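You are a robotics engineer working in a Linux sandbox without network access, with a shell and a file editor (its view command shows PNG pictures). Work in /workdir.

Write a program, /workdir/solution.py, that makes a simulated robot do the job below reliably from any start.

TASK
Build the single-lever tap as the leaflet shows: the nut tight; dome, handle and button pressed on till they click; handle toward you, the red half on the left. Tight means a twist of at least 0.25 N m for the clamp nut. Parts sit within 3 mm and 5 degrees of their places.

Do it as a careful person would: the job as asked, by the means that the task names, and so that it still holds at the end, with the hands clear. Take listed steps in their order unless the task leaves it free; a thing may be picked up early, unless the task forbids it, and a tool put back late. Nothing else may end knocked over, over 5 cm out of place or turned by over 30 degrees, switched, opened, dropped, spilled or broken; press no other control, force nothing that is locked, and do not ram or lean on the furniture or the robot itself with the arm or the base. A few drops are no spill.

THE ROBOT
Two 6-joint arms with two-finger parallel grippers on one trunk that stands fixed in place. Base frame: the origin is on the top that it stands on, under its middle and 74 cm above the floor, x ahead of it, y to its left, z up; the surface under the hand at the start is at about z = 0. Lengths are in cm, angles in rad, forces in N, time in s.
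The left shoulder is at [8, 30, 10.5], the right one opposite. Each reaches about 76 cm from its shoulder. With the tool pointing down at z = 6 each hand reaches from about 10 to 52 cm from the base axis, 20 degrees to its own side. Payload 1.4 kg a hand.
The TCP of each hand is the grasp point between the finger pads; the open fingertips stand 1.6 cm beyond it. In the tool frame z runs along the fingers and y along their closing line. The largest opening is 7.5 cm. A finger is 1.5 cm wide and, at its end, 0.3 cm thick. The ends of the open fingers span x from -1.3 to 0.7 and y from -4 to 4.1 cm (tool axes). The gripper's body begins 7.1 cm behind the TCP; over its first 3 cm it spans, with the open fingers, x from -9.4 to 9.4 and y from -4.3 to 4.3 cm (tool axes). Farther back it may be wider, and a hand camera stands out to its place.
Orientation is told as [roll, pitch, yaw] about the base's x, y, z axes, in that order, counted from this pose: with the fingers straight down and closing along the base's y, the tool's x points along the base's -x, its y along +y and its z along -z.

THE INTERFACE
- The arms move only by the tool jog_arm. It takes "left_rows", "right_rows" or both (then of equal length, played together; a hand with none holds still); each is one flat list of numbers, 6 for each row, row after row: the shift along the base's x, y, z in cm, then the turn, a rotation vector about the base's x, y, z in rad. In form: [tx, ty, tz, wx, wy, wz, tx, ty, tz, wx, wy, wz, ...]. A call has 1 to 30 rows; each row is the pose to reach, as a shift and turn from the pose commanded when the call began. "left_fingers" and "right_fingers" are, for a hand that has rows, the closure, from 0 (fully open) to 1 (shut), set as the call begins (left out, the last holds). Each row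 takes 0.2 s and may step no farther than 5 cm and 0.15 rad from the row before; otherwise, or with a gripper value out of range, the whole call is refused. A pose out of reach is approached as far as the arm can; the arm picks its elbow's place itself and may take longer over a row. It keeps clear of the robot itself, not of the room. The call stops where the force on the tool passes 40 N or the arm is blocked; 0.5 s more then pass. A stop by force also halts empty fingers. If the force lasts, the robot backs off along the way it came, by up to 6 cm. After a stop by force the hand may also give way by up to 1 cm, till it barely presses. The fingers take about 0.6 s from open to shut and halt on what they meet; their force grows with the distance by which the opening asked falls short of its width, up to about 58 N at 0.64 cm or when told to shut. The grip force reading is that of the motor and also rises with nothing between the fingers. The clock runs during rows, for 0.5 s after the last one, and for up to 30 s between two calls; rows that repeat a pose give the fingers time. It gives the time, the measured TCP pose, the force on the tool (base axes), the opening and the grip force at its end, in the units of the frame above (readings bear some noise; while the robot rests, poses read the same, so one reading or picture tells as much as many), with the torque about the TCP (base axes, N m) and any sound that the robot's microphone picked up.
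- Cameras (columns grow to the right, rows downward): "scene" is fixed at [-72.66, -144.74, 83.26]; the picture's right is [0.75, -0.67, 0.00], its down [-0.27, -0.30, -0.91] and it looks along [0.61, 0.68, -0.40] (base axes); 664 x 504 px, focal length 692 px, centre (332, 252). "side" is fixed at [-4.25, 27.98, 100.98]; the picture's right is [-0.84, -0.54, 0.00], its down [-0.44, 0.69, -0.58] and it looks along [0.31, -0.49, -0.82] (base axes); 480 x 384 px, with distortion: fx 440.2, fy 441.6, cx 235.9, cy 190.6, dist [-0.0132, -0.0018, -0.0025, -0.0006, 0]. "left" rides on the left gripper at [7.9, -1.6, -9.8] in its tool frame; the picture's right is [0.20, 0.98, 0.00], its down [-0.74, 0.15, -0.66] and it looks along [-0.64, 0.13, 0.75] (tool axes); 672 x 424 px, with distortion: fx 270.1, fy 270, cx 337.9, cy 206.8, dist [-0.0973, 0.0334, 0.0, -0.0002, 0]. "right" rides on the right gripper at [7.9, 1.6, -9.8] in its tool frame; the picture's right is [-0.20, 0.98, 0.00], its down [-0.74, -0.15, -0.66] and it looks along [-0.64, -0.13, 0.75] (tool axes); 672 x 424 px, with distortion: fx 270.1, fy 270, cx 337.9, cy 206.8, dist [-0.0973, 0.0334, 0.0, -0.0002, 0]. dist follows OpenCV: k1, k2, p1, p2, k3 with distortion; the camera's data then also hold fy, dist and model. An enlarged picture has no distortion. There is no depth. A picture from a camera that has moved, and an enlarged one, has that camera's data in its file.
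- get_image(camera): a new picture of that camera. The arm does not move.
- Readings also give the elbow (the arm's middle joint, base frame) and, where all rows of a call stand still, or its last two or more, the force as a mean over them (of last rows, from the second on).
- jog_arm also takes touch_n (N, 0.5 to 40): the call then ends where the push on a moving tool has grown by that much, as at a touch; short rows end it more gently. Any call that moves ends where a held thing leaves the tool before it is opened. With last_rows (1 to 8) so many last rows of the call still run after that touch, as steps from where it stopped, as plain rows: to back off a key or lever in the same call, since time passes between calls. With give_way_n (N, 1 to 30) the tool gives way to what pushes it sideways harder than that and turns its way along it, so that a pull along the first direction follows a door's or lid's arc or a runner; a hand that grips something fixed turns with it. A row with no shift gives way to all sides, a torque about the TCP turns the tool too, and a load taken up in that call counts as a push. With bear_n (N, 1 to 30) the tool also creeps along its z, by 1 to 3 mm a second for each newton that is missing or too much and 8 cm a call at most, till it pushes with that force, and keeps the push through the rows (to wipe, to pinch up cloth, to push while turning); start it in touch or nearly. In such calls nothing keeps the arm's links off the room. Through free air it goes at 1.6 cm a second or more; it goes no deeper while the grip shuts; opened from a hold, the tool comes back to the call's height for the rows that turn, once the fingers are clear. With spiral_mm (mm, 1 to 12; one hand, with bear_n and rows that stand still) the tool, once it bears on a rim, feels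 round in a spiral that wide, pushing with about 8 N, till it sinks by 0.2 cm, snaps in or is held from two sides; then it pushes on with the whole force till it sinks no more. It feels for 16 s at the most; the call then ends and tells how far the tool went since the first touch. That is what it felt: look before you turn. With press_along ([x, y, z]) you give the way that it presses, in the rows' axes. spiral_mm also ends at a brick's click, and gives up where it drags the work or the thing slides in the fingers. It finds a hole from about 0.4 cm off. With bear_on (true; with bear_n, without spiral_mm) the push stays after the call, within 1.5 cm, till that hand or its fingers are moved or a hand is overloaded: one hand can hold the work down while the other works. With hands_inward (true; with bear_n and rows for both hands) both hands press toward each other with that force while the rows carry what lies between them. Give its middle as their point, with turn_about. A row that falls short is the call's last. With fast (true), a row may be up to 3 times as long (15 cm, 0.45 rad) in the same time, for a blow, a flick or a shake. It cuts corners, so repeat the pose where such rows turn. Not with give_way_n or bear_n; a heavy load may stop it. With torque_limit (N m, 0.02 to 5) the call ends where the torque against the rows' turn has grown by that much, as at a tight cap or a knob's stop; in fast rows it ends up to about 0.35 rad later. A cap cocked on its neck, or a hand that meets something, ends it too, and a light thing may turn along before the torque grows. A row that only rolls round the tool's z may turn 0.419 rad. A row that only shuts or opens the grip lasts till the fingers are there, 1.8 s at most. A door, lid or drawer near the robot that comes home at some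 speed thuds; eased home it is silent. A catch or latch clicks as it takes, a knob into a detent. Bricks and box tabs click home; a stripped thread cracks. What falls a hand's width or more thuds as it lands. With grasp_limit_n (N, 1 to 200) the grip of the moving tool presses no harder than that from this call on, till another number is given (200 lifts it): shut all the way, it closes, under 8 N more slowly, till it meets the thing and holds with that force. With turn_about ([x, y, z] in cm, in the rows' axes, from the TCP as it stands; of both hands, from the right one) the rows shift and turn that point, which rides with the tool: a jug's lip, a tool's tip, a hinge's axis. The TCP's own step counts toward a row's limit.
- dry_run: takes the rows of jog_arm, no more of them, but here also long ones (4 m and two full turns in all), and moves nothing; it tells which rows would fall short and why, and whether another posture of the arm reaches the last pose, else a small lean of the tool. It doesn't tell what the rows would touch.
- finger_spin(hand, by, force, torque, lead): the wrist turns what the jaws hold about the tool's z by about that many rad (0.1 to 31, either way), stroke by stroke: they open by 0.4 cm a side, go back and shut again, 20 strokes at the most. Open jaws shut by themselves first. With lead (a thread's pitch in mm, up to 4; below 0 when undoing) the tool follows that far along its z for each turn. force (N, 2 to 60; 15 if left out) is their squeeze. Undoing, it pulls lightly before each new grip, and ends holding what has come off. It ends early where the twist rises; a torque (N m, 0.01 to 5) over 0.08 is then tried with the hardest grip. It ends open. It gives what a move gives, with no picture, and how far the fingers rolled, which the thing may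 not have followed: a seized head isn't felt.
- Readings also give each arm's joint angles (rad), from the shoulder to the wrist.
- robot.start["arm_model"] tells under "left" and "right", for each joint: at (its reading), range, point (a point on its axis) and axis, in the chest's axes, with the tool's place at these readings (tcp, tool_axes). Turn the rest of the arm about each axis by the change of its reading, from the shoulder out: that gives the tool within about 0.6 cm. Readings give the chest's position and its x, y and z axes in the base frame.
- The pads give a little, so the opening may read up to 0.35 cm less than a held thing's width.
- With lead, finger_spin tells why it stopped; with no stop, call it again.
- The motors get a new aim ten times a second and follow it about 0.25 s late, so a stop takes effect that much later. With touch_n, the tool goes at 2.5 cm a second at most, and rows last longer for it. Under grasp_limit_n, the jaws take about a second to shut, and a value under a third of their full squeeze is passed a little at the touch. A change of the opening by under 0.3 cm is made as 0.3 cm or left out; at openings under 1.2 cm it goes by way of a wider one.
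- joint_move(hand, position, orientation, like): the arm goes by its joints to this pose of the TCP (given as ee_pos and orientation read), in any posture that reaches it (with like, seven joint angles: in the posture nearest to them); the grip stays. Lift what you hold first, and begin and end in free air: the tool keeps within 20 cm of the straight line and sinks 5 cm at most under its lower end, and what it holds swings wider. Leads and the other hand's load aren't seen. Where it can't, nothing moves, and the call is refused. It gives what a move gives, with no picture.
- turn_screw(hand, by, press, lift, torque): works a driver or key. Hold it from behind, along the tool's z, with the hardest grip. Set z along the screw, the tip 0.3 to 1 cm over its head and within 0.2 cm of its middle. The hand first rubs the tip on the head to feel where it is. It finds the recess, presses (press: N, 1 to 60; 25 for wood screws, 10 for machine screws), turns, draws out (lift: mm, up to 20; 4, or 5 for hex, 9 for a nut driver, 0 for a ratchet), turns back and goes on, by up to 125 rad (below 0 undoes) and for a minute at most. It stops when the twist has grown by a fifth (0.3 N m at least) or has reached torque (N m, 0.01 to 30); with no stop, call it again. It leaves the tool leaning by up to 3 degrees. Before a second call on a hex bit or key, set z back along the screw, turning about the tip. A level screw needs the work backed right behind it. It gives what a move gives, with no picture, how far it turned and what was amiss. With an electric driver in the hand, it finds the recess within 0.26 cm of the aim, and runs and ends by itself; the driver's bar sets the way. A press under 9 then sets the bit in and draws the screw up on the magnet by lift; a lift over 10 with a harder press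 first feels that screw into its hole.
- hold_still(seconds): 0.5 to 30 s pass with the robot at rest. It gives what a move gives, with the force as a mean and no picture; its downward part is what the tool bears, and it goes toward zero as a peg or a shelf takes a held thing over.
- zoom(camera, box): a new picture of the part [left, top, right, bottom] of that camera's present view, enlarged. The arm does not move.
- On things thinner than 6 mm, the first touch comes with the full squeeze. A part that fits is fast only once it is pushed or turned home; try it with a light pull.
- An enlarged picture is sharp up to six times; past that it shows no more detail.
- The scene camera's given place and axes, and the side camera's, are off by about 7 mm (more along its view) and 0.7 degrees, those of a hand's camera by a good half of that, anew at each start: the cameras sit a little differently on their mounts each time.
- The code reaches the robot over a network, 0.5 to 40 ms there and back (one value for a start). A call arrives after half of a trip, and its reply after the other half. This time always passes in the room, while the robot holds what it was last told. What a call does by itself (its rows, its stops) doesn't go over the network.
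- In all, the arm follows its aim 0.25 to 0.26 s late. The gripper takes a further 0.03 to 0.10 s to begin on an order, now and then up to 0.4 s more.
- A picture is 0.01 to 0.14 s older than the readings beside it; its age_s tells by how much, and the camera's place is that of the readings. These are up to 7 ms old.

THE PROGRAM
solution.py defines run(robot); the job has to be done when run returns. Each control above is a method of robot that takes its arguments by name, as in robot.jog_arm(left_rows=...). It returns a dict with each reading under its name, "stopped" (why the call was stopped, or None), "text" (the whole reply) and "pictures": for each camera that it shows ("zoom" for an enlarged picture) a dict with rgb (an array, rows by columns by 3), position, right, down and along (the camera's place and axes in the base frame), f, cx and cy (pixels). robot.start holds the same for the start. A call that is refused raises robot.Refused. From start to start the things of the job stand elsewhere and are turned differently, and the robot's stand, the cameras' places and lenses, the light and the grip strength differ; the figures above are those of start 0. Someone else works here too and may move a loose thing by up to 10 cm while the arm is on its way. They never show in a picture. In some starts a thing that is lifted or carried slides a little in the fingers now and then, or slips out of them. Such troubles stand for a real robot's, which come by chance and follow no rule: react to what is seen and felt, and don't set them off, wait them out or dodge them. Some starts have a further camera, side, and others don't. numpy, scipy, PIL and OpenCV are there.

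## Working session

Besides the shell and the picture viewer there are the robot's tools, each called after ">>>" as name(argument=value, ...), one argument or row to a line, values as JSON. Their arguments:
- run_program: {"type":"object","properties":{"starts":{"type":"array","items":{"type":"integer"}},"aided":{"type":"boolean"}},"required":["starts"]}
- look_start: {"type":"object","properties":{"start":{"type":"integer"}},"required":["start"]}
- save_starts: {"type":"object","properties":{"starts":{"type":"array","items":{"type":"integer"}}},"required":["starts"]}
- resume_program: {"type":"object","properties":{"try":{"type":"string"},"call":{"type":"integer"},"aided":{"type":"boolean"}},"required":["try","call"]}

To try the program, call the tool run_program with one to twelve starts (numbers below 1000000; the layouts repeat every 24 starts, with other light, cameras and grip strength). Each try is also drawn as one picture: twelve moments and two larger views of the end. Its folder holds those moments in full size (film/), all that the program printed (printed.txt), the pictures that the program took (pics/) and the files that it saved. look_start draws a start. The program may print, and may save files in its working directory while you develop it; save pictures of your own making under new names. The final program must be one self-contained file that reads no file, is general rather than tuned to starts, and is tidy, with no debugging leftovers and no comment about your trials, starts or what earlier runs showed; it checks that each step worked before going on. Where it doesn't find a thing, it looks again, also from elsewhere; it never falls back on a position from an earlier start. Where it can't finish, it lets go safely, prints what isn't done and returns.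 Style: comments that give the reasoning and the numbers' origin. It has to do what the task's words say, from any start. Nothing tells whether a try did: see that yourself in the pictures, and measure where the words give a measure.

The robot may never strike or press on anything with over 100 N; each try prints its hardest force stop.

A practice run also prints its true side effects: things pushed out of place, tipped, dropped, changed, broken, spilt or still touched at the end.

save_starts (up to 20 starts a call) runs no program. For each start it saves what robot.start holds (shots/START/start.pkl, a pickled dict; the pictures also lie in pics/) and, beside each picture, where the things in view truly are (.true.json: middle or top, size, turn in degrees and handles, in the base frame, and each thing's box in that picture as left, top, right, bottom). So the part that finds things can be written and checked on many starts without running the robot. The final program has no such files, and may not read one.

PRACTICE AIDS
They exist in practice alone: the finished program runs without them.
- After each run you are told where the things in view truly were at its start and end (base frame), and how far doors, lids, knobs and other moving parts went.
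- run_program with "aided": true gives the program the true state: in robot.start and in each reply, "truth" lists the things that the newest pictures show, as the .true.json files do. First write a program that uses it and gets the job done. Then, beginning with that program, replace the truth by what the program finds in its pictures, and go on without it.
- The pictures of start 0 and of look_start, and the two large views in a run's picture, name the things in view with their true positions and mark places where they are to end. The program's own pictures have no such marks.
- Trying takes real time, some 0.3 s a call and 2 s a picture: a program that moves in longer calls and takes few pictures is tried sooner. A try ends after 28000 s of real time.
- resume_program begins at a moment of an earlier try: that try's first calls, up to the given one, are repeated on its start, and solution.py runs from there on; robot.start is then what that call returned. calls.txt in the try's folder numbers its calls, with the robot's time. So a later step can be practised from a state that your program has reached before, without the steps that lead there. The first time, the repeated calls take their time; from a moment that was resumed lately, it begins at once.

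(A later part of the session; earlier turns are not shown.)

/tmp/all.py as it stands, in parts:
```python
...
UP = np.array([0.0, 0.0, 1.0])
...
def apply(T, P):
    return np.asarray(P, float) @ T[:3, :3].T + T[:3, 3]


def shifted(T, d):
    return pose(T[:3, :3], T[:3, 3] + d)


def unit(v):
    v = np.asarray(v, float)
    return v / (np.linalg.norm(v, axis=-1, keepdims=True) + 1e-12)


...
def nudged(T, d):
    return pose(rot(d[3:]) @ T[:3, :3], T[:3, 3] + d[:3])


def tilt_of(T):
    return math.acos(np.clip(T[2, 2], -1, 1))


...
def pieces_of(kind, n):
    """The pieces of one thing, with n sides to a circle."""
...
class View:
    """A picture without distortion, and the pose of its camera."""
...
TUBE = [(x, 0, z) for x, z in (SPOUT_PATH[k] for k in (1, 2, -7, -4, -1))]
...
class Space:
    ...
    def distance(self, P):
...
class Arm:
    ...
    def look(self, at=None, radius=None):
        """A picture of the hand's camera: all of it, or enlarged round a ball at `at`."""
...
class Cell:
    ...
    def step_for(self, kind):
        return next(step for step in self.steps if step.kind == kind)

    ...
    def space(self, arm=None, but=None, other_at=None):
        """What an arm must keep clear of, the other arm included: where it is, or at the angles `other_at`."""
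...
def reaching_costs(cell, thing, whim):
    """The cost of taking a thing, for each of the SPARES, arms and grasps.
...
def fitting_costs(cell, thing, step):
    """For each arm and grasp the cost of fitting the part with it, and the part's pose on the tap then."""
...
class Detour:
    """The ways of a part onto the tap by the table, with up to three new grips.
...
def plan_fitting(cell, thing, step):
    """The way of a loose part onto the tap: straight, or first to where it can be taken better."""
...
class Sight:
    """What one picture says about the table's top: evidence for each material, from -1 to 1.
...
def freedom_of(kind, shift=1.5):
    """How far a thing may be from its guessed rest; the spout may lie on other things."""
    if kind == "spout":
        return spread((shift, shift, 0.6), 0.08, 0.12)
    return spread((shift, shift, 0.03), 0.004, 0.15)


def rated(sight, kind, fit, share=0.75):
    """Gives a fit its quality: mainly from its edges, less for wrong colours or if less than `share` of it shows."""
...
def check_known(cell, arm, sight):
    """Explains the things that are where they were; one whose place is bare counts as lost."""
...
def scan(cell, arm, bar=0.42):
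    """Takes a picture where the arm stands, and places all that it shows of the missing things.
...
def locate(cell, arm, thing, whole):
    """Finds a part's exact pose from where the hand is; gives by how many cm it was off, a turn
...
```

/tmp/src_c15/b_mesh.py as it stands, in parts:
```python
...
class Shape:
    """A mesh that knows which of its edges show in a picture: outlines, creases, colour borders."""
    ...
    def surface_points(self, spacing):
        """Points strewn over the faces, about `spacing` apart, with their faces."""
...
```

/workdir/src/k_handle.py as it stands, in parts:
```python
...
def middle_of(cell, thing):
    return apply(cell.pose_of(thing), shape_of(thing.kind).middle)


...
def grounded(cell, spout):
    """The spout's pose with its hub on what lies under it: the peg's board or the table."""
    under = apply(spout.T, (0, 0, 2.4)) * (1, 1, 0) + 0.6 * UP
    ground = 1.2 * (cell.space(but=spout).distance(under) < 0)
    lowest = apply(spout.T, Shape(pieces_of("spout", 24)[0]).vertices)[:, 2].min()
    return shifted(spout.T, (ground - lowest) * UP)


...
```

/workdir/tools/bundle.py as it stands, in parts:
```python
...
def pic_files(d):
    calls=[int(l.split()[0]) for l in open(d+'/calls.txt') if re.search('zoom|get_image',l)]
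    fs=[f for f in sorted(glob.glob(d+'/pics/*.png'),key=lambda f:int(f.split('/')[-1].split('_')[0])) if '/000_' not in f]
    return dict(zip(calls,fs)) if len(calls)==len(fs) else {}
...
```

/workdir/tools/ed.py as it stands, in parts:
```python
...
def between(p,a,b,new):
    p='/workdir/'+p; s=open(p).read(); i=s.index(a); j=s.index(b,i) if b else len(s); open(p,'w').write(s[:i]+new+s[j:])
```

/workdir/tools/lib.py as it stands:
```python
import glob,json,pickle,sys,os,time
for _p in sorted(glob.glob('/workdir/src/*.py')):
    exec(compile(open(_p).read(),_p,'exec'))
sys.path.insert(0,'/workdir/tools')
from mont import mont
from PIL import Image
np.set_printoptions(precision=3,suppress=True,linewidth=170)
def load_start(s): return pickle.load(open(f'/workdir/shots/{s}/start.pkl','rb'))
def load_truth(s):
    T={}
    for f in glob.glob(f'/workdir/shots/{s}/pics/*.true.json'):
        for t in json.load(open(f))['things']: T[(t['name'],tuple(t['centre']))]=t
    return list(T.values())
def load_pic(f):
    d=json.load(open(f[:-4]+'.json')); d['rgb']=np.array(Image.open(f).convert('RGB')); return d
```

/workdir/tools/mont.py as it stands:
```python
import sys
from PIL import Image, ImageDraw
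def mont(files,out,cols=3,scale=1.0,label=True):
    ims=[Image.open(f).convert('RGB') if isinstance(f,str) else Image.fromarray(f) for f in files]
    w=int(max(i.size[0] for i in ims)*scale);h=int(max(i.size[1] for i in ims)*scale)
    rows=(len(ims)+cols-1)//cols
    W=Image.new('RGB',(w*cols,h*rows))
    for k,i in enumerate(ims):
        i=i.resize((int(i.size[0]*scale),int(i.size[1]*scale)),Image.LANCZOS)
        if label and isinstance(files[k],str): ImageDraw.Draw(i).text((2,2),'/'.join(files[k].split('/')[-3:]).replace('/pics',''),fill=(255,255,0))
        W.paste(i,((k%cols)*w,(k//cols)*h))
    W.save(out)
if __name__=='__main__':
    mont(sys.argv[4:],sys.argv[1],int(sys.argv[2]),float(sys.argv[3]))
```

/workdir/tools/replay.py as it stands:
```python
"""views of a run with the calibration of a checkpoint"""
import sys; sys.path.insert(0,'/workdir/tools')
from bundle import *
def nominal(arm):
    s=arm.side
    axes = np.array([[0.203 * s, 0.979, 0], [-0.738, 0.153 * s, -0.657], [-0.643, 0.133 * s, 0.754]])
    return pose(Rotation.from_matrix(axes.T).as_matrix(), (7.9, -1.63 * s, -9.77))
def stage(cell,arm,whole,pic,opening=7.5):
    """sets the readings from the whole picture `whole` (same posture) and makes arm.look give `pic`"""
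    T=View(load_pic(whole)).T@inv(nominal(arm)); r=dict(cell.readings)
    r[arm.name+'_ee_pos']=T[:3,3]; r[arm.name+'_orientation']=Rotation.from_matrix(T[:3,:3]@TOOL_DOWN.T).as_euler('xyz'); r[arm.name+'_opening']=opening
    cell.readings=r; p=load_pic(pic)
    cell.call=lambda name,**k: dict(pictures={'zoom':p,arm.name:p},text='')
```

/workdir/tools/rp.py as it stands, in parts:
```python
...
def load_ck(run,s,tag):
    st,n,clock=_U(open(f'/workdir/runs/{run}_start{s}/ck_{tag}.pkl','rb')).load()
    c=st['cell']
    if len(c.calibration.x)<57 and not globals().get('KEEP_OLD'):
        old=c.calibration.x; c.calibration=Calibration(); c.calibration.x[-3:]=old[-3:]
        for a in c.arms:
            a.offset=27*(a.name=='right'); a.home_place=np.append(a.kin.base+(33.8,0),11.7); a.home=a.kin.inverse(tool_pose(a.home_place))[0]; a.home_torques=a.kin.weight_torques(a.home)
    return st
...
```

```bash
cd /workdir; sed -n 60,100p exp/full.py; grep -n "def checkpoint" -A16 exp/dev.py; grep -n "def resumed" -A16 exp/dev.py
```

```text
            t.__dict__.setdefault('tumbled',False)
            if t.kind in open('/workdir/forget.txt').read().split(','): t.quality,t.tumbled,t.blur,t.T=0.0,True,5.0,flat_pose(t.T[0,3]+3,t.T[1,3]-2)
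        def first(*a):
            global survey
            survey=real
        wake_up=lambda cell: None; survey=first
        undone=build(cell); withdraw(cell); print(undone)
    else: _run(robot)
    say('END')
def snap(arm,tag,radius=16):
    cell=arm.cell; ims=[]
    for cam in ('scene','side'):
        p=cell.robot.start['pictures'].get(cam) if cam in cell.robot.start['pictures'] else None
        if p is None: continue
        C=np.array([p['right'],p['down'],p['along']])@(arm.true_pose()[:3,3]+4*UP-p['position'])
        ims.append(cell.call('zoom',camera=cam,box=zoom_box(p,C,radius))['pictures']['zoom']['rgb'])
    ims.append(cell.call('get_image',camera=arm.name)['pictures'][arm.name]['rgb'])
    _S['k']+=1; cv2.imwrite('o%03d_%03d_snap%s.jpg'%(_S['k'],_S['n'],tag),np.hstack([cv2.resize(i,(i.shape[1]*424//i.shape[0],424)) for i in ims])[...,::-1])
    say('SNAP',tag,'o%d'%_S['k'],arm.read_angles(),'F',arm.reading('ft_force'),'M',arm.reading('wrist_torque'))
wrap_method(Arm,'steady',lambda r,self,T,*a: r[2]>.45 and self.held is None and self.true_pose()[2,3]<4 and snap(self,'blocked'))

_steady=Arm.steady
def _weigh(self,T,speed=4.0):
    r=_steady(self,T,speed)
    if self.held is not None:
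        with open('weigh.txt','a') as f: print(json.dumps(dict(n=_S['n'],kind=self.held.kind,arm=self.name,load=self.load,aim=self.aim.tolist(),read=self.read_angles().tolist(),sent=self.kin.inverse(self.sent)[0].tolist(),in_hand=self.in_hand.tolist(),F=self.reading('ft_force'),M=self.reading('wrist_torque'))),file=f)
    return r
Arm.steady=_weigh
87:def checkpoint(tag,state):
88-    with open('ck_%s.pkl'%tag,'wb') as f: _P(f).dump((state,_S['n'],_S['cell'].readings['clock']))
89-    say('CHECKPOINT',tag,'call',_S['n'])
90-def resumed(robot):
91-    """the state of the checkpoint named in /workdir/resume.txt, if this is a resumed try"""
92-    _S['robot']=robot
93-    if robot.start.get('clock',1)==0: return None
94-    state,_S['n'],clock=_U(open('/workdir/'+open('/workdir/resume.txt').read().strip(),'rb')).load()
95-    return state
90:def resumed(robot):
91-    """the state of the checkpoint named in /workdir/resume.txt, if this is a resumed try"""
92-    _S['robot']=robot
93-    if robot.start.get('clock',1)==0: return None
94-    state,_S['n'],clock=_U(open('/workdir/'+open('/workdir/resume.txt').read().strip(),'rb')).load()
95-    return state
```

```bash
cd /workdir; cat > /tmp/t1.py <<'E'
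import sys; sys.path.insert(0,'/workdir/tools')
from replay import *
import lib
ck=load_ck('042',2028,'p3'); cell=ck['cell']
P=pic_files('runs/042_start2028')
sp=next(t for t in cell.things if t.kind=='spout'); step=cell.step_for('spout')
arm=cell.arms[0]
def report():
    print(np.round(sp.T[:3,3],2), round(math.degrees(tilt_of(sp.T)),1), 'tube z',np.round(apply(sp.T,np.array(TUBE))[:,2],2))
    tk=reaching_costs(cell,sp,0); d=fitting_costs(cell,sp,step)[0]; D=Detour(cell,sp,step)
    print('taking finite',np.isfinite(tk).sum((1,2)), round(tk.min(),1),'direct',d.min(1),'holding',D.holding.min(1),'plan',plan_fitting(cell,sp,step).cost)
    for t in cell.things: print('   ',t.kind,None if t.T is None else np.round(t.T[:3,3],1),round(t.quality,2), t in cell.stack)
report()
stage(cell,arm,P[99],P[99]); scan(cell,arm); report()
stage(cell,arm,P[99],P[100]); print(locate(cell,arm,sp,True)); report()
E
python /tmp/t1.py
```

```text
[42.45 30.    3.05] 100.7 tube z [2.56 2.54 1.23 1.21 1.57]
taking finite [66 42] 0.5 direct [0.475 1.557] holding [2.876 3.125] plan 7.103533947013393
    base ring [38.5  9.8  0. ] 1.0 True
    glide ring [49.8 40.5  1.6] 1.0 True
    spout [42.4 30.   3. ] 0.79 False
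    cartridge [46.7 11.4  0. ] 0.83 False
    nut [22.7 -1.9  0. ] 0.89 False
    dome [ 9.6 -7.   0. ] 0.84 False
    handle [19.1 16.7  0. ] 0.89 False
    button [11.4  3.2  0. ] 0.99 False
    peg board [57.9 30.6  0. ] 0.87 False
    ribbed board [53.5 43.1  0. ] 0.9 False
    leaflet [57.5 11.8  0. ] 1.0 False
    glide ring [57.1 45.8  1.6] 0.87 False
[42.81 29.26  3.09] 100.8 tube z [ 2.2   2.07 -0.73 -0.9  -0.68]
taking finite [1 5] 6.2 direct [0.475 1.562] holding [2.875 3.128] plan 13.095551063608115
    base ring [38.5  9.8  0. ] 1.0 True
    glide ring [49.8 40.5  1.6] 1.0 True
    spout [42.8 29.3  3.1] 0.79 False
    cartridge [46.8 11.3  0. ] 0.0 False
    nut [22.8 -1.9  0. ] 0.89 False
    dome [ 9.7 -7.   0. ] 0.84 False
    handle [19.3 16.7  0. ] 0.89 False
    button [11.4  3.2  0. ] 0.99 False
    peg board [58.  30.5  0. ] 0.87 False
    ribbed board [53.6 43.2  0. ] 0.9 False
    leaflet [57.6 11.7  0. ] 1.0 False
    glide ring [57.2 45.7  1.6] 0.87 False
1.0289592868944726
[42.64 29.46  3.52] 103.5 tube z [ 2.1   1.85 -2.83 -3.18 -3.  ]
taking finite [0 0] inf direct [0.475 1.561] holding [2.875 3.128] plan inf
    base ring [38.5  9.8  0. ] 1.0 True
    glide ring [49.8 40.5  1.6] 1.0 True
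    spout [42.6 29.5  3.5] 0.79 False
    cartridge [46.8 11.3  0. ] 0.0 False
    nut [22.8 -1.9  0. ] 0.89 False
    dome [ 9.7 -7.   0. ] 0.84 False
    handle [19.3 16.7  0. ] 0.89 False
    button [11.4  3.2  0. ] 0.99 False
    peg board [58.  30.5  0. ] 0.87 False
    ribbed board [53.6 43.2  0. ] 0.9 False
    leaflet [57.6 11.7  0. ] 1.0 False
    glide ring [57.2 45.7  1.6] 0.87 False
```

```bash
cd /workdir; cat src/j_survey.py; grep -n "def levelled" -B2 -A22 src/i_find.py; grep -n "def rest_of" -A8 src/i_find.py; grep -n "def resting" -A8 src/*.py; grep -n "def spread" -A6 src/*.py; sed -n 95,135p src/g_cell.py
```

```text
# ------------------------------------------------------------- looking around
# Large things first: once they are explained, their pieces can't pass for small ones.
STAGES = [("tap",), ("peg board", "ribbed board"), ("spout",), ("glide ring",),
          ("base ring", "nut", "dome", "handle", "cartridge", "button")]


def freedom_of(kind, shift=1.5):
    """How far a thing may be from its guessed rest; the spout may lie on other things."""
    if kind == "spout":
        return spread((shift, shift, 0.6), 0.08, 0.12)
    return spread((shift, shift, 0.03), 0.004, 0.15)


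def rated(sight, kind, fit, share=0.75):
    """Gives a fit its quality: mainly from its edges, less for wrong colours or if less than `share` of it shows."""
    # Wood before wood and chrome that mirrors the table leave some edges faint even in a right fit.
    edges = fit.score / {"ribbed board": 0.85, "dome": 0.92, "spout": 0.92}.get(kind, 1) * min(fit.count / 40, 1)
    fit.kind, fit.colour = kind, sight.agreement(kind, fit.T)
    colours = ramp(fit.colour, 0.35, 0.5) * (0.8 + 0.2 * ramp(fit.colour, 0.5, 0.8))
    # A small part's outline can also be laid onto the edges of a known thing, such as a ring's on the tube.
    colours *= ramp(sight.unexplained(kind, fit.T), 0.02, 0.1)
    fit.quality = edges * min(fit.share / share, 1) * colours - 0.004 * fit.surprise
    if norm(fit.T[:3, 3] - sight.view.eye) > 65:
        # From so far a tube or a rib is a few pixels, and a nearer look may overrule this one.
        fit.quality = min(fit.quality, Thing.SURE - 0.03)
    return fit


def variants(kind, T, freedom):
    """Poses near T from which a fit would not get to each other by itself."""
    if kind == "tap":
        return [T @ flat_pose(0, 0, 0, a) for a in np.arange(12) * math.pi / 12]
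    if kind == "spout":
        # The tube is striped by what it mirrors, so its turn is tried in steps of 0.5 cm at the nose.
        slopes = np.arange(-2, 3) * 0.05 if freedom[3, 3] > 0.05 ** 2 else [0]
        return [nudged(T, np.r_[0, 0, 0, slope * unit(np.cross(UP, T[:3, 0])) + turn * UP])
                for slope in slopes for turn in np.arange(-4, 5) * 0.03]
    if kind == "handle":
        # The lever's upper and lower edges lie 0.7 cm apart, and one can pass for the other.
        return [nudged(T, np.r_[0, 0, 0, turn * UP]) for turn in np.arange(-4, 5) * 0.04]
    return [T]


def offers(cell, arm, sight, kind, rests, bar):
    """The two best fits of a kind in a whole picture that pass the bar, or three where two are to be found."""
    fits = [rated(sight, kind, refine([sight.view], shape_of(kind, 24), T, cell.doubt(arm, T, freedom_of(kind)),
                                      (10, 7, 5, 3, 2)))
            for rest in range(rests) for T in sight.candidates(kind, rest, 3)]
    fits = [fit for fit in fits if fit.quality * ramp(fit.colour, 0.1, 0.7) > min(bar, 0.3 if kind == "tap" else 1)]
    return sorted(fits, key=lambda fit: -fit.quality * fit.colour)[:2 + (kind == "glide ring")]


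def colour_match(view, maps, shape, T):
    """The sum of the evidence (-1 to 1) at the shown points of a shape's painted faces, and their number."""
    P, face = shape.surface_points(shape.radius / 22)
    A = inv(view.T) @ T
    C, material = apply(A, P), shape.material[face]
    shown = shape.facing(inv(A)[:3, 3])[face] & np.isin(material, (BRASS, WOOD, BLUE, RED, YELLOW))
    shown &= view.inside(view.pixels(C))
    shown[shown] = ~view.hidden(C[shown], [(shape, A), *view.blockers])
    u, v = np.round(view.pixels(C[shown])).astype(int).T
    # The cartridge's rib is small and all that tells its turn, so it counts threefold.
    return sum((2 * maps[m][v, u] - 1)[material[shown] == m].sum() * (3 if m == YELLOW else 1)
               for m in set(material[shown])), len(u)


def examine(cell, arm, kind, T, others, freedom):
    """Fits a thing in an enlarged picture. Colours tell how the cartridge and the button are turned.

    The cartridge's stem is square, so with its rib hidden a `rival` turn may fit as well as the one at T.
    """
    shape = shape_of(kind)
    view = arm.look(apply(T, shape.middle), shape.radius + 1.5)
    view.blockers += [(other, inv(view.T) @ B) for other, B in others]
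    doubt = cell.doubt(arm, T, freedom)
    fit = search(view, shape, variants(kind, T, freedom), doubt, keep=3)
    if fit.score < 0.55:
        # Seen at a slant, a thing that lies a little nearer or farther has another outline.
        away = unit((T[:3, 3] - view.eye) * (1, 1, 0))
        fit = fit.or_better(search(view, shape, [shifted(T, d * away) for d in (-2, -1, 1, 2)], doubt))
        T = T if kind == "spout" else fit.prior
    fits = [fit]
    if kind in ("cartridge", "button"):
        maps, turns = colour_maps(view), [flat_pose(0, 0, 0, a) for a in np.arange(36) * math.pi / 18]
        match = np.array([total - count for total, count in
                          (colour_match(view, maps, shape_of(kind, 24), fit.T @ turn) for turn in turns)])
        likely = [turns[k] for k in np.argsort(-match)[:16] if match[k] >= match.max() - 12]
        fits = [refine([view], shape, fit.T @ turn, cell.doubt(arm, T @ turn, freedom), (10, 7, 5, 3, 2),
                       prior=T @ turn) for turn in likely]
    fit = max(fits, key=lambda f: f.score - 0.08 * (norm(gap(f.T, T)[3:]) > 0.6))
    fit.rival = any(f.score > fit.score - 0.08 and norm(gap(f.T, fit.T)[3:]) > 0.6 for f in fits)
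    fit.view = view
    return fit


def blur(cell, arm, T):
    """By how many cm the arm's errors may misplace a thing at T beside the tap: twice their deviation."""
    return 2 * math.sqrt(cell.doubt(arm, T, 0, cell.tap_found).diagonal()[:3].max())


def read_leaflet(cell, arm, sight):
    """The leaflet stands behind the tap and faces whoever works here: that gives the tap's front.
    The wall is behind the leaflet, and the tap's board is clamped square to it."""
    leaflet, view, shape = cell.leaflet, sight.view, shape_of("leaflet", 24)
    if not leaflet.sure or blur(cell, arm, leaflet.T) < leaflet.blur - 0.3:
        planes = [cell.tap @ flat_pose(0, 0, 0, side + turn) @ pose(p=(-back, 0, 0))
                  for side in (0, math.pi)[:2 - leaflet.sure] for turn in np.arange(-4, 5) * 0.05
                  for back in np.arange(8, 44, 1.5)]
        match = match_print(view, planes)
        standing, freedom = at_rest("leaflet", match.T), freedom_of("leaflet", 3)
        fit = refine([view], shape, match.T, cell.doubt(arm, standing, freedom), (8, 6, 4, 3, 2), prior=standing)
        # The print alone matches by 0.5 to 0.9, anything else by less than 0.45 and without the edges.
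        if match.score + 0.2 * fit.score > 0.58 + 0.2 * leaflet.sure:
            leaflet.T = at_rest("leaflet", cell.learn(arm, view, fit, freedom) if fit.score > 0.7 else fit.T)
            leaflet.quality, leaflet.blur = 1.0, blur(cell, arm, leaflet.T) + 2 * (1 - fit.score)
            cell.calibration.x[-1] += math.pi * (cell.tap[:3, 0] @ leaflet.T[:3, 0] < 0)
            # Its stand is 19.3 cm deep; cable ducts stand out from the wall some 3 cm farther.
            rear = apply(inv(cell.tap) @ leaflet.T, [(-19.3, -21, 0), (-19.3, 21, 0)])[:, 0].min()
            cell.walls = [cuboid((rear - 100, -200, -10), (rear + 3, 200, 200), cell.tap)]
    if leaflet.sure:
        sight.explain(shape, leaflet.T)


def check_known(cell, arm, sight):
    """Explains the things that are where they were; one whose place is bare counts as lost."""
    view = sight.view
    if cell.tap_found:
        shape, others = cell.tap_shapes()
        fit = search(view, shape, [cell.tap], cell.doubt(arm, cell.tap, CLAMPED, True), others)
        total, count = colour_match(view, colour_maps(view), shape, fit.T)
        if fit.score > 0.6 and fit.count > 80 and fit.surprise < 30 and total > 0.3 * count > 25:
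            cell.learn(arm, view, fit, CLAMPED, True)
        for body in [(shape, cell.tap), *others]:
            sight.explain(*body)
        read_leaflet(cell, arm, sight)
    for thing in sorted(cell.loose(cell.leaflet), key=lambda t: -shape_of(t.kind, 24).radius):
        shape = shape_of(thing.kind, 24)
        middle = apply(inv(view.T) @ thing.T, shape.middle)
        if not thing.sure or not view.inside(view.pixels(middle), -view.f * shape.radius / max(middle[2], 5)):
            continue
        doubt = cell.doubt(arm, thing.T, freedom_of(thing.kind, max(thing.blur, 0.6)))
        # A corner is enough to tell how near a known board is to its neighbours.
        enough = 0.75 if thing.kind in PARTS else 0.15
        fit = rated(sight, thing.kind, search(view, shape, [thing.T], doubt, keep=1), enough)
        now = blur(cell, arm, thing.T)
        if fit.quality > 0.5:
            sight.explain(shape, fit.T)
            if fit.quality > Thing.SURE and now < thing.blur + 0.2 and norm(middle) < 25 + 4 * shape.radius:
                thing.T, thing.blur = at_rest(thing.kind, fit.T), now
        elif norm(middle) < 45 and now < 2 and sight.agreement(thing.kind, thing.T) < 0.3:
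            thing.quality = 0.0
        else:
            sight.explain(shape, thing.T)


def scan(cell, arm, bar=0.42):
    """Takes a picture where the arm stands, and places all that it shows of the missing things.

    Whatever passes the `bar` in the whole picture is examined in an enlarged one.
    """
    sight = Sight(arm.look())
    check_known(cell, arm, sight)
    for stage in STAGES:
        missing = [thing for thing in cell.things if not thing.sure and thing.kind in stage]
        rests = {thing.kind: (UNLIKE if cell.disturbed else USUAL)[thing.kind] for thing in missing}
        if stage == ("tap",) and not cell.tap_found:
            rests = {"tap": 1}
        before, others = sight.view.T, sight.explained()
        fits = [rated(sight, kind, examine(cell, arm, kind, at_rest(kind, offer.T), others, freedom_of(kind)))
                for kind in rests for offer in offers(cell, arm, sight, kind, rests[kind], bar)]
        for fit in sorted(fits, key=lambda fit: -fit.quality):
            T = sight.view.T @ inv(before) @ fit.T
            same = [t for t in cell.loose() if t.kind == fit.kind and norm(gap(t.T, T)[:3]) < 3.5]
            thing = min((t for t in same or missing if t in missing and t.kind == fit.kind),
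                        key=lambda t: t.quality, default=None)
            sure = fit.quality >= Thing.SURE
            if thing is None:
                wanted = fit.kind == "tap" and sure and not cell.tap_found
            else:
                # A doubtful find counts only if the thing would lie so, and no close look has spoken against it.
                likely = thing.tumbled or rest_of(fit.kind, T) < USUAL[fit.kind]
                refuted = any(norm(T[:3, 3] - place) < 4 for place in thing.refuted)
                wanted = sure or fit.quality >= Thing.FOUND and likely and not refuted
            if not wanted or sight.agreement(fit.kind, T) < 0.8 * fit.colour:
                continue
            if sure and sight.view.T is before and stage in STAGES[:2]:
                T = cell.learn(arm, fit.view, fit, freedom_of(fit.kind))
                sight.view.T = fit.view.T
            if thing is None:
                cell.calibration.set_tap(arm, T)
                cell.tap_found = True
            else:
                missing.remove(thing)
                if fit.quality > thing.quality:
                    thing.T, thing.quality, thing.blur = at_rest(fit.kind, T), fit.quality, blur(cell, arm, T)
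            sight.explain(shape_of(fit.kind, 24), T)
            if thing is None:
                read_leaflet(cell, arm, sight)
    return sight.view


def stance(arm, heading, out, height, lean):
    q = arm.kin.inverse(tool_pose((arm.kin.base[0] + out, arm.kin.base[1], height), 0, lean))[0]
    return np.r_[heading, q[1:]]


def outlooks(cell, arm, centre):
    """Postures to look from. Till the wall is known the arm stays drawn in and turns only inward."""
    headings = np.arange(-2.1 if cell.walls else 0, 2.5, 0.3)
    qs = [stance(arm, h, *s) for h in headings for s in ((17, 21.5, 0.33), (16, 16.8, 0.05))]
    if cell.walls:
        # With the wrist rolled, the camera also sees the table close round the arm's own foot.
        qs += [q + roll * np.eye(6)[5] for q in qs[1::4] for roll in (-1.6, 1.6)]
        bearing = math.atan2(*(centre[:2] - arm.kin.base)[::-1])
        for turn, back in itertools.product((-1.2, -0.6, 0, 0.6, 1.2), (0, 10, 20)):
            place = flat_pose(*centre[:2], 20, bearing + turn) @ pose(p=(-back, 0, 0))
            q, margin = arm.reach(tool_pose(place[:3, 3], bearing + turn, 0.1))
            qs += [q] * int(margin > 0.05)
    qs = np.array(qs)
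    return qs[room(arm, qs, hand_balls(0), cell.space(arm)) > 2.5]


def shown_by(arm, q, spots, space):
    """How well the camera shows each spot from a posture, 0 to 1.

    The shut fingers hide a wedge, and what stands in the space hides what lies behind it.
    """
    camera = arm.true_pose(q) @ arm.mount
    C = apply(inv(camera), spots)
    x, y = (C[:, :2] / np.maximum(C[:, 2:], 1)).T
    shown = (np.abs(x) < 1.1) & (np.abs(y) < 0.66) & (np.abs(x) > 0.08 + 0.6 * (y + 0.05)) | (
        (np.abs(x) < 0.5) & (y > -0.66) & (y < -0.25))
    sight_lines = spots[shown, None] + unit(camera[:3, 3] - spots[shown])[:, None] * np.arange(3, 19, 3)[:, None]
    shown[shown] = space.distance(sight_lines).min(1) > 1
    return shown * ramp(np.linalg.norm(C, axis=1), 85, 30)


def survey(cell, wanted, tries):
    """Looks from wherever most of the unseen table shows, till the wanted things are found."""
    spots = np.stack(np.meshgrid(np.arange(-18, 90, 4.0), np.arange(-90, 91, 4.0), [1.0]), -1).reshape(-1, 3)
    unseen, used = np.ones(len(spots)), []
    for count in range(tries):
        # What lies partly under something else never scores well, so the bars sink as the search goes on.
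        missing = [thing for thing in wanted if thing.quality < max(0.64 - 0.02 * max(count - 2, 0), Thing.FOUND)]
        if cell.tap_found and not missing:
            break
        gone = [thing.T[:3, 3] for thing in missing if thing.T is not None]
        # The parts lie round the tap; a moved or dropped one lies near where it was.
        centre, reach = (gone[0], 12) if gone else (cell.tap[:3, 3], 28) if cell.tap_found else ((35, 0, 0), 50)
        worth = unseen / (1 + (np.linalg.norm(spots - centre, axis=1) / (reach + 3 * count)) ** 4)
        worth *= Space(cell.walls).distance(spots) > 0 if cell.walls else 1
        space = cell.space(but=missing[0] if gone else None)
        choices = [((worth * shown_by(arm, q, spots, space)).sum() / (1 + 0.2 * norm(q - arm.read_angles())), arm, q)
                   for arm in cell.arms if arm.held is None for q in outlooks(cell, arm, centre)
                   if not any(arm is a and norm(q - p) < 0.1 for a, p in used)]
        if not choices:
            break
        _, arm, q = max(choices, key=lambda choice: choice[0])
        used.append((arm, q))
        try:
            travel(arm, q, opening=0)
        except Setback:
            continue
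        cell.disturbed |= count >= 8
        view = scan(cell, arm, max(0.42 - 0.03 * count, 0.24))
        C = apply(inv(view.T), spots)
        C[:, 2] = np.maximum(C[:, 2], 1)
        unseen *= 1 - 0.8 * shown_by(arm, q, spots, space) * ~view.hidden(C, view.blockers)


def wake_up(cell):
    """Draws both hands up and in without turning the arms, which is safe whatever stands about."""
    for arm in cell.arms:
        if arm.fit_mount(cell.robot.start["pictures"][arm.name]) < 0.6:
            arm.fit_mount(cell.call("get_image", camera=arm.name)["pictures"][arm.name])
        up = arm.kin.inverse(shifted(arm.read_pose(), (-1.5, 0, 4)))[0]
        arm.run(path_through(arm, [arm.aim, up, tucked(arm, up[0])], 3.2)[0], opening=0)
    for arm in cell.arms:
        scan(cell, arm)
46-
47-
48:def levelled(kind, T):
49-    """The pose without the height and tilt that a fit's errors gave it."""
50-    rest, middle = RESTS[kind][rest_of(kind, T)], shape_of(kind, 24).middle
51-    level = flat_pose(0, 0, 0, yaw_of(T @ inv(rest))) @ rest
52-    return shifted(level, (apply(T, middle) - apply(level, middle)) * (1, 1, 0))
53-
54-
55-def at_rest(kind, T):
56-    """The spout may lie on other things, so its height and tilt are kept."""
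57-    return T if kind == "spout" else levelled(kind, T)
58-
59-
60-def ramp(x, none, full):
61-    return np.clip((x - none) / (full - none), 0, 1)
62-
63-
64-def colour_maps(view):
65-    """For each material how much each pixel looks like it, 0 to 1.
66-
67-    The measures are log(red/green) and log(blue/green); the limits lie between the clusters that
68-    the materials form in them. The teal table serves as the reference for the light's tint and strength.
69-    """
70-    # A highlight that fills all three channels has to stay white.
44:def rest_of(kind, T):
45-    return int(np.argmin([norm((T - rest)[2] * (1, 1, 1, 0.2)) for rest in RESTS[kind]]))
46-
47-
48-def levelled(kind, T):
49-    """The pose without the height and tilt that a fit's errors gave it."""
50-    rest, middle = RESTS[kind][rest_of(kind, T)], shape_of(kind, 24).middle
51-    level = flat_pose(0, 0, 0, yaw_of(T @ inv(rest))) @ rest
52-    return shifted(level, (apply(T, middle) - apply(level, middle)) * (1, 1, 0))
src/i_find.py:6:def resting(kind, R):
src/i_find.py-7-    """The pose with the axes R that has its lowest point on the table."""
src/i_find.py-8-    return pose(R, -(shape_of(kind, 24).vertices @ R[2]).min() * UP)
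src/i_find.py-9-
src/i_find.py-10-
src/i_find.py-11-def rests_of(kind):
src/i_find.py-12-    """How a kind may lie, apart from its turn about the upright: as it is laid out, and after a fall."""
src/i_find.py-13-    over, side = rot([math.pi, 0, 0]), rot([0, -math.pi / 2, 0])
src/i_find.py-14-    if kind == "spout":
src/d_vision.py:149:def spread(shift, tilt, turn=None, axis=UP):
src/d_vision.py-150-    """Covariance of a pose: shift in cm, tilt of `axis` and turn about it in rad."""
src/d_vision.py-151-    C, along = np.zeros((6, 6)), np.outer(axis, axis)
src/d_vision.py-152-    C[:3, :3] = np.diag(np.broadcast_to(shift, 3) ** 2.0)
src/d_vision.py-153-    C[3:, 3:] = (np.eye(3) - along) * tilt ** 2 + along * (turn or tilt) ** 2
src/d_vision.py-154-    return C
src/d_vision.py-155-
--
src/i_find.py:98:def spread_out(points, count):
src/i_find.py-99-    """`count` of the points, each taken as far as may be from those before it."""
src/i_find.py-100-    chosen, far = [], np.full(len(points), np.inf)
src/i_find.py-101-    for _ in range(count):
src/i_find.py-102-        chosen.append(points[far.argmax()])
src/i_find.py-103-        far = np.minimum(far, np.linalg.norm(points - chosen[-1], axis=1))
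src/i_find.py-104-    return np.array(chosen)
    # ---- measuring with a hand's camera
    def doubt(self, arm, T, freedom, on_tap=False):
        """Covariance of where a thing at T may seem to be: the arm's errors and its own freedom."""
        J = self.calibration.sensitivity(arm, T, on_tap)
        return J @ self.calibration.P @ J.T + freedom

    def learn(self, arm, view, fit, freedom, on_tap=False):
        """Corrects the calibration by the fit of a standing thing; gives its pose in the new frame."""
        in_camera, tap = inv(view.T) @ fit.T, self.tap
        J = self.calibration.sensitivity(arm, fit.prior, on_tap)
        self.calibration.update(J, J @ self.calibration.P @ J.T + freedom, gap(fit.T, fit.prior), fit.covariance)
        # Loose things were placed by pictures that held the tap too, so they keep their places beside it.
        for thing in self.loose():
            thing.T = self.tap @ inv(tap) @ thing.T
        view.T = arm.true_pose() @ arm.mount
        return view.T @ in_camera

    def measure_tap(self, arm, view, but=None):
        shape, others = self.tap_shapes(but)
        others += [(shape_of(arm.held.kind), arm.held_pose)] if arm.held else []
        others += [(shape_of(but.kind), self.tap @ self.stack[but])] if but else []
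        fit = search(view, shape, [self.tap], self.doubt(arm, self.tap, CLAMPED, True), others)
        if fit.score > 0.5 and fit.count >= 40 and fit.surprise < 40:
            self.learn(arm, view, fit, CLAMPED, True)

    def measure_held(self, arm, view, others=()):
        """Fits the held part, which the (shape, pose) `others` may partly hide; tells whether it shows.

        Between the pads it can shift, turn about their closing line, and roll about its axis or its
        tube. If it no longer fits well where it was, it is looked for five times as far, and then swung
        round. Each fit starts from how the part was gripped, or lay after its last slide, so that the
        small errors of the fits can't add up.
        """
        tool, kind = arm.true_pose(), arm.held.kind
        T = tool @ arm.as_gripped
        to_world = np.kron(np.eye(2), tool[:3, :3])
        to_world[:3, 3:] = np.cross(tool[:3, :3].T, T[:3, 3] - apply(tool, (0, 0, 1))).T
        by_tube = kind == "spout" and arm.held_width < 3
        roll = to_world[:, 3:] @ arm.as_gripped[:3, :3] @ (TUBE_AXES[:, 0] if by_tube else UP)

        def fit_within(scale, pivots, rolls):
```

```bash
cd /workdir; cp -r src /tmp/src_c16; sed -n 1,46p src/i_find.py; grep -n "def nudged" -A5 src/a_geom.py; grep -n "grounded" src/*.py exp/*.py; ls tools
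```

```text
# -------------------------------------------------------------- finding things
# What things stand on; these two are never explained away.
TABLE, BOARD = PAPER + 1, PAPER + 2


def resting(kind, R):
    """The pose with the axes R that has its lowest point on the table."""
    return pose(R, -(shape_of(kind, 24).vertices @ R[2]).min() * UP)


def rests_of(kind):
    """How a kind may lie, apart from its turn about the upright: as it is laid out, and after a fall."""
    over, side = rot([math.pi, 0, 0]), rot([0, -math.pi / 2, 0])
    if kind == "spout":
        # It sits on its peg, stands on its hub and its nose, lies on either side, or on its back.
        lying = [pose(rot([s * math.pi / 2, 0, 0]) @ rot([0, 0, -0.1 * s]), (0, 0, 2.75)) for s in (1, -1)]
        return ([pose(p=(0, 0, 1.2)), pose(rot([0, 0.35, 0]), (0, 0, 0.94)), *lying],
                [resting(kind, over @ rot([0, 0.23, 0]))])
    if kind == "glide ring":
        return [pose(p=(0, 0, 1.6))], [np.eye(4)]
    if kind == "handle":
        # The lever's end props it up, on its side or on its pin; there it may tip onto its rim.
        fallen = [rot([s * math.pi / 2, 0, 0]) @ rot([0, 0, -0.17 * s]) for s in (1, -1)]
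        fallen += [over @ rot([roll, 0, 0]) @ rot([0, 0.095, 0]) for roll in (0, 0.27, -0.27)]
    else:
        fallen = [over] * (kind in LIDS) + [side @ rot([0, 0, k * math.pi / 4]) for k in (0, 2, 6, 4, 1, 3, 5, 7)]
    return [np.eye(4)], [resting(kind, R) for R in fallen if kind in PARTS]


# These have nearly the same outline when they are upside down.
LIDS = ("nut", "dome", "button")
RESTS = {kind: sum(rests_of(kind), []) for kind in SOLIDS}
USUAL = {kind: len(rests_of(kind)[0]) for kind in SOLIDS}
# How many of the rests look different from afar; a round part's roll shows only by the button's colours.
UNLIKE = {kind: len(RESTS[kind]) for kind in SOLIDS}
UNLIKE |= {"base ring": 2, "cartridge": 2, "nut": 3, "dome": 3, "button": 6}
# The rests in which a part may be put down on the bare table.
SET_DOWN = {kind: [np.eye(4)] for kind in PARTS} | {"spout": RESTS["spout"][1:4]}
ROUND = ("base ring", "glide ring", "nut", "dome")
# Things that look the same after half a turn.
TWOFOLD = ("tap", "ribbed board")


def rest_of(kind, T):
    return int(np.argmin([norm((T - rest)[2] * (1, 1, 1, 0.2)) for rest in RESTS[kind]]))

79:def nudged(T, d):
80-    return pose(rot(d[3:]) @ T[:3, :3], T[:3, 3] + d[:3])
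81-
82-
83-def tilt_of(T):
84-    return math.acos(np.clip(T[2, 2], -1, 1))
src/k_handle.py:71:def grounded(cell, spout):
src/k_handle.py:98:            T, freedom = grounded(cell, thing), spread((shift, shift, 0.15), 0.08 if whole else 0.02, 0.1)
armfit.py
build.py
bundle.py
calib.py
ed.py
exq.py
exs.py
inhand.py
lib.py
lint.py
mont.py
ov.py
plans.py
replay.py
rp.py
shapes0.py
sm.py
stack.py
sv.py
taps.json
truecam.py
weigh.py
```

```bash
cd /workdir; grep -n "def surface_points" -A12 src/b_mesh.py; python - <<'E'
import sys; sys.path.insert(0,'tools'); from ed import *
between('src/k_handle.py','def grounded(cell, spout):','def locate(', '''def grounded(cell, spout):
    """The spout's pose with its hub on what lies under it: the peg's board or the table.

    Off the peg it rests on its tube as well. A picture hardly tells how high that is, so it gets the
    slope at which it just touches; a gap of 0.3 cm weighs as much as a change by 0.2 rad.
    """
    space, centre, (hub, *tube) = cell.space(but=spout), apply(spout.T, (0, 0, 2.4)), pieces_of("spout", 24)
    ground = 1.2 * (space.distance(centre * (1, 1, 0) + 0.6 * UP) < 0)
    slopes = np.arange(-20, 21) * 0.02 if space.distance(centre) > 0 else np.zeros(1)
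    poses = [nudged(spout.T, np.r_[0, 0, 0, slope * unit(np.cross(UP, spout.T[:3, 0]))]) for slope in slopes]
    poses = [shifted(T, (ground - apply(T, Shape(hub).vertices)[:, 2].min()) * UP) for T in poses]
    points = np.array([apply(T, Shape(*tube).surface_points(0.5)[0]) for T in poses])
    gaps = np.minimum(space.distance(points), points[..., 2]).min(1)
    return poses[np.argmin((gaps / 0.3) ** 2 + (slopes / 0.2) ** 2)]


''')
E
sed -n 66,92p src/k_handle.py; grep -n "class Shape" -A28 src/b_mesh.py; cat tools/lib.py | head -30
```

```text
114:    def surface_points(self, spacing):
115-        """Points strewn over the faces, about `spacing` apart, with their faces."""
116-        total = np.cumsum(self.areas * (self.material != HIDDEN))
117-        count = max(int(total[-1] / spacing ** 2), 8)
118-        face = np.searchsorted(total, (np.arange(count) + 0.5) * total[-1] / count)
119-        # Steps by the plastic number fill a square evenly without any randomness.
120-        s, t = ((0.5 + np.outer([0.7548777, 0.5698403], np.arange(count))) % 1)[..., None]
121-        a, b, c, d = self.vertices[self.quads[face]].transpose(1, 0, 2)
122-        return (a * (1 - s) + b * s) * (1 - t) + (d * (1 - s) + c * s) * t, face
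    T = cell.learn(arm, view, fit, ON_TAP, True)
    cell.stack[thing] = inv(cell.tap) @ T
    return True


def grounded(cell, spout):
    """The spout's pose with its hub on what lies under it: the peg's board or the table.

    Off the peg it rests on its tube as well. A picture hardly tells how high that is, so it gets the
    slope at which it just touches; a gap of 0.3 cm weighs as much as a change by 0.2 rad.
    """
    space, centre, (hub, *tube) = cell.space(but=spout), apply(spout.T, (0, 0, 2.4)), pieces_of("spout", 24)
    ground = 1.2 * (space.distance(centre * (1, 1, 0) + 0.6 * UP) < 0)
    slopes = np.arange(-20, 21) * 0.02 if space.distance(centre) > 0 else np.zeros(1)
    poses = [nudged(spout.T, np.r_[0, 0, 0, slope * unit(np.cross(UP, spout.T[:3, 0]))]) for slope in slopes]
    poses = [shifted(T, (ground - apply(T, Shape(hub).vertices)[:, 2].min()) * UP) for T in poses]
    points = np.array([apply(T, Shape(*tube).surface_points(0.5)[0]) for T in poses])
    gaps = np.minimum(space.distance(points), points[..., 2]).min(1)
    return poses[np.argmin((gaps / 0.3) ** 2 + (slopes / 0.2) ** 2)]


def locate(cell, arm, thing, whole):
    """Finds a part's exact pose from where the hand is; gives by how many cm it was off, a turn
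    counted as the way of a fingertip 4 cm out.

    Only a picture that holds the `whole` spout tells its tilt where it lies on something. From right
    over it a part may be hidden; the look from the side has to do then.
79:class Shape:
80-    """A mesh that knows which of its edges show in a picture: outlines, creases, colour borders."""
81-
82-    def __init__(self, *pieces):
83-        starts = np.cumsum([0] + [len(p[0]) for p in pieces])
84-        self.vertices = V = np.concatenate([p[0] for p in pieces])
85-        self.quads = Q = np.concatenate([p[1] + s for p, s in zip(pieces, starts)])
86-        self.material = np.concatenate([p[2] for p in pieces])
87-        self.main_faces = len(pieces[0][2])
88-        cross = np.cross(V[Q[:, 2]] - V[Q[:, 0]], V[Q[:, 3]] - V[Q[:, 1]])
89-        self.normals, self.centres = unit(cross), V[Q].mean(1)
90-        self.areas = np.linalg.norm(cross, axis=1) / 2
91-        # Vertices that coincide within one piece are one vertex, so closed profiles close.
92-        piece_of = np.repeat(np.arange(len(pieces)), np.diff(starts))
93-        _, same = np.unique(np.c_[piece_of, np.round(V * 1e5)], axis=0, return_inverse=True)
94-        same, open_edges, edges = same.ravel(), {}, []
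95-        for f, quad in enumerate(Q.tolist()):
96-            for a, b in zip(quad, quad[1:] + quad[:1]):
97-                other = open_edges.pop((same[b], same[a]), None)
98-                if other is None:
99-                    open_edges[same[a], same[b]] = f
100-                else:
101-                    edges.append((a, b, f, other))
102-        E = np.array(edges)
103-        E = E[(self.material[E[:, 2:]] != HIDDEN).all(1)]
104-        self.edges, self.edge_faces = E[:, :2], E[:, 2:]
105-        bend = (self.normals[E[:, 2]] * self.normals[E[:, 3]]).sum(1)
106-        self.painted = self.material[E[:, 2]] != self.material[E[:, 3]]
107-        self.creased = bend < math.cos(math.radians(35))
import glob,json,pickle,sys,os,time
for _p in sorted(glob.glob('/workdir/src/*.py')):
    exec(compile(open(_p).read(),_p,'exec'))
sys.path.insert(0,'/workdir/tools')
from mont import mont
from PIL import Image
np.set_printoptions(precision=3,suppress=True,linewidth=170)
def load_start(s): return pickle.load(open(f'/workdir/shots/{s}/start.pkl','rb'))
def load_truth(s):
    T={}
    for f in glob.glob(f'/workdir/shots/{s}/pics/*.true.json'):
        for t in json.load(open(f))['things']: T[(t['name'],tuple(t['centre']))]=t
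    return list(T.values())
def load_pic(f):
    d=json.load(open(f[:-4]+'.json')); d['rgb']=np.array(Image.open(f).convert('RGB')); return d
```

```bash
cd /workdir; python - <<'E'
import sys; sys.path.insert(0,'tools'); from ed import *
sub('src/k_handle.py','''    space, centre, (hub, *tube) = cell.space(but=spout), apply(spout.T, (0, 0, 2.4)), pieces_of("spout", 24)
''','''    space, centre, pieces = cell.space(but=spout), apply(spout.T, (0, 0, 2.4)), pieces_of("spout", 24)
    hub, tube = Shape(pieces[0]).vertices, Shape(*pieces[1:]).surface_points(0.5)[0]
''')
sub('src/k_handle.py','''    poses = [shifted(T, (ground - apply(T, Shape(hub).vertices)[:, 2].min()) * UP) for T in poses]
    points = np.array([apply(T, Shape(*tube).surface_points(0.5)[0]) for T in poses])
''','''    poses = [shifted(T, (ground - apply(T, hub)[:, 2].min()) * UP) for T in poses]
    points = np.array([apply(T, tube) for T in poses])
''')
E
cat > /tmp/t1.py <<'E'
import sys; sys.path.insert(0,'/workdir/tools')
from replay import *
import lib
ck=load_ck('042',2028,'p3'); cell=ck['cell']
P=pic_files('runs/042_start2028')
sp=next(t for t in cell.things if t.kind=='spout'); step=cell.step_for('spout')
arm=cell.arms[0]
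ex=lib.examine
def examine_(*a):
    f=ex(*a); print('      fit %.2f n %d surprise %.0f'%(f.score,f.count,f.surprise)); return f
lib.examine=examine_
def report(tag):
    print(tag,np.round(sp.T[:3,3],2),'mid',np.round(middle_of(cell,sp),1), round(math.degrees(tilt_of(sp.T)),1), 'tube z',np.round(apply(sp.T,np.array(TUBE))[:,2],2),'grounded',np.round(apply(grounded(cell,sp),np.array(TUBE))[:,2],2),'plan %.1f'%plan_fitting(cell,sp,step).cost)
report('start')
for w in (99,102,105):
    stage(cell,arm,P[w],P[w]); check_known(cell,arm,Sight(arm.look())); report('scan %d'%w)
    stage(cell,arm,P[w],P[w+1]); print(locate(cell,arm,sp,True)); report('locate')
stage(cell,arm,P[122],P[123]); T=shifted(sp.T,(0.5,-1.4,0)); 
fits=[rated(Sight(View(load_pic(P[122]),arm.mount)),'spout',ex(cell,arm,'spout',nudged(T,np.r_[0,0,0,0,0,a]),[],freedom_of('spout'))) for a in (-0.2,0,0.2)]
f=max(fits,key=lambda f:f.score); sp.T=f.T; print([round(f.score,2) for f in fits]); report('refound')
for w,z in ((125,126),(128,129),(131,133),(135,136)):
    stage(cell,arm,P[w],P[w]); check_known(cell,arm,Sight(arm.look())); report('scan %d'%w)
    stage(cell,arm,P[w],P[z]); print(locate(cell,arm,sp,True)); report('locate')
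E
python /tmp/t1.py
```

```text
start [42.45 30.    3.05] mid [33.8 28.1  2. ] 100.7 tube z [2.56 2.54 1.23 1.21 1.57] grounded [2.96 2.9  1.15 1.09 1.4 ] plan 7.1
scan 99 [42.81 29.26  3.09] mid [34.3 27.2  1. ] 100.8 tube z [ 2.2   2.07 -0.73 -0.9  -0.68] grounded [2.99 2.94 1.25 1.2  1.53] plan 13.1
      fit 0.71 n 213 surprise 1
0.29013253448572557
locate [42.48 29.36  3.55] mid [34.2 27.4  0.9] 102.9 tube z [ 2.4   2.22 -1.45 -1.7  -1.45] grounded [3.06 3.01 1.1  1.04 1.45] plan 14.0
scan 102 [42.53 29.32  3.47] mid [34.2 27.2  1.1] 101.8 tube z [ 2.46  2.31 -0.87 -1.08 -0.84] grounded [3.   2.95 1.09 1.03 1.39] plan 9.0
      fit 0.81 n 236 surprise 0
0.9846876644369986
locate [42.36 29.3   3.59] mid [33.7 27.7  1.9] 102.6 tube z [2.82 2.74 0.48 0.38 0.73] grounded [3.06 3.01 1.19 1.14 1.54] plan 7.2
scan 105 [42.51 29.24  3.42] mid [34.  27.4  1.5] 101.8 tube z [ 2.56  2.45 -0.18 -0.33 -0.05] grounded [3.03 2.98 1.24 1.19 1.55] plan 6.3
      fit 0.82 n 290 surprise 1
0.08132032928140752
locate [42.41 29.27  3.52] mid [33.9 27.4  1.5] 102.7 tube z [ 2.62  2.51 -0.21 -0.35 -0.03] grounded [3.06 3.02 1.19 1.14 1.54] plan 6.9
[np.float64(0.76), np.float64(0.76), np.float64(0.39)]
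refound [42.84 28.09  3.87] mid [34.5 27.3  0.8] 108.2 tube z [ 2.53  2.35 -1.78 -2.02 -1.59] grounded [3.28 3.25 1.08 1.06 1.68] plan 13.3
scan 125 [43.31 27.85  3.96] mid [35.2 26.6  0.5] 111.6 tube z [ 2.41  2.21 -2.52 -2.79 -2.27] grounded [3.41 3.39 1.04 1.04 1.79] plan inf
      fit 0.70 n 217 surprise 5
0.17275026212563288
locate [43.05 27.92  4.22] mid [35.1 26.6  0.4] 112.4 tube z [ 2.54  2.31 -2.88 -3.19 -2.68] grounded [3.45 3.43 1.03 1.04 1.83] plan inf
scan 128 [43.04 27.99  4.16] mid [35.2 26.9 -0. ] 111.7 tube z [ 2.36  2.09 -3.59 -3.96 -3.52] grounded [3.46 3.45 1.19 1.21 1.99] plan inf
      fit 0.72 n 188 surprise 0
1.6372871535067233
locate [42.95 27.98  4.35] mid [34.5 27.2  1.5] 112.6 tube z [ 3.03  2.91 -0.9  -1.06 -0.42] grounded [3.46 3.45 1.18 1.2  1.98] plan 7.8
scan 131 [42.96 27.97  4.35] mid [34.5 27.2  1.5] 112.6 tube z [ 3.03  2.91 -0.9  -1.06 -0.42] grounded [3.46 3.45 1.18 1.2  1.98] plan 7.8
      fit 0.82 n 245 surprise 1
0.18681231111641175
locate [42.98 28.23  4.29] mid [34.5 27.3  1.6] 110.5 tube z [ 3.06  2.93 -0.67 -0.83 -0.26] grounded [3.35 3.33 1.04 1.04 1.73] plan 7.3
scan 135 [43.2  28.16  4.14] mid [34.7 27.   1.6] 111.0 tube z [ 2.98  2.88 -0.42 -0.54  0.08] grounded [3.4  3.38 1.18 1.19 1.91] plan 9.6
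      fit 0.83 n 242 surprise 1
0.12175728012859321
locate [43.23 28.13  4.14] mid [34.7 27.1  1.7] 111.7 tube z [ 3.01  2.92 -0.26 -0.35  0.3 ] grounded [3.4  3.38 1.09 1.09 1.83] plan 8.1
```

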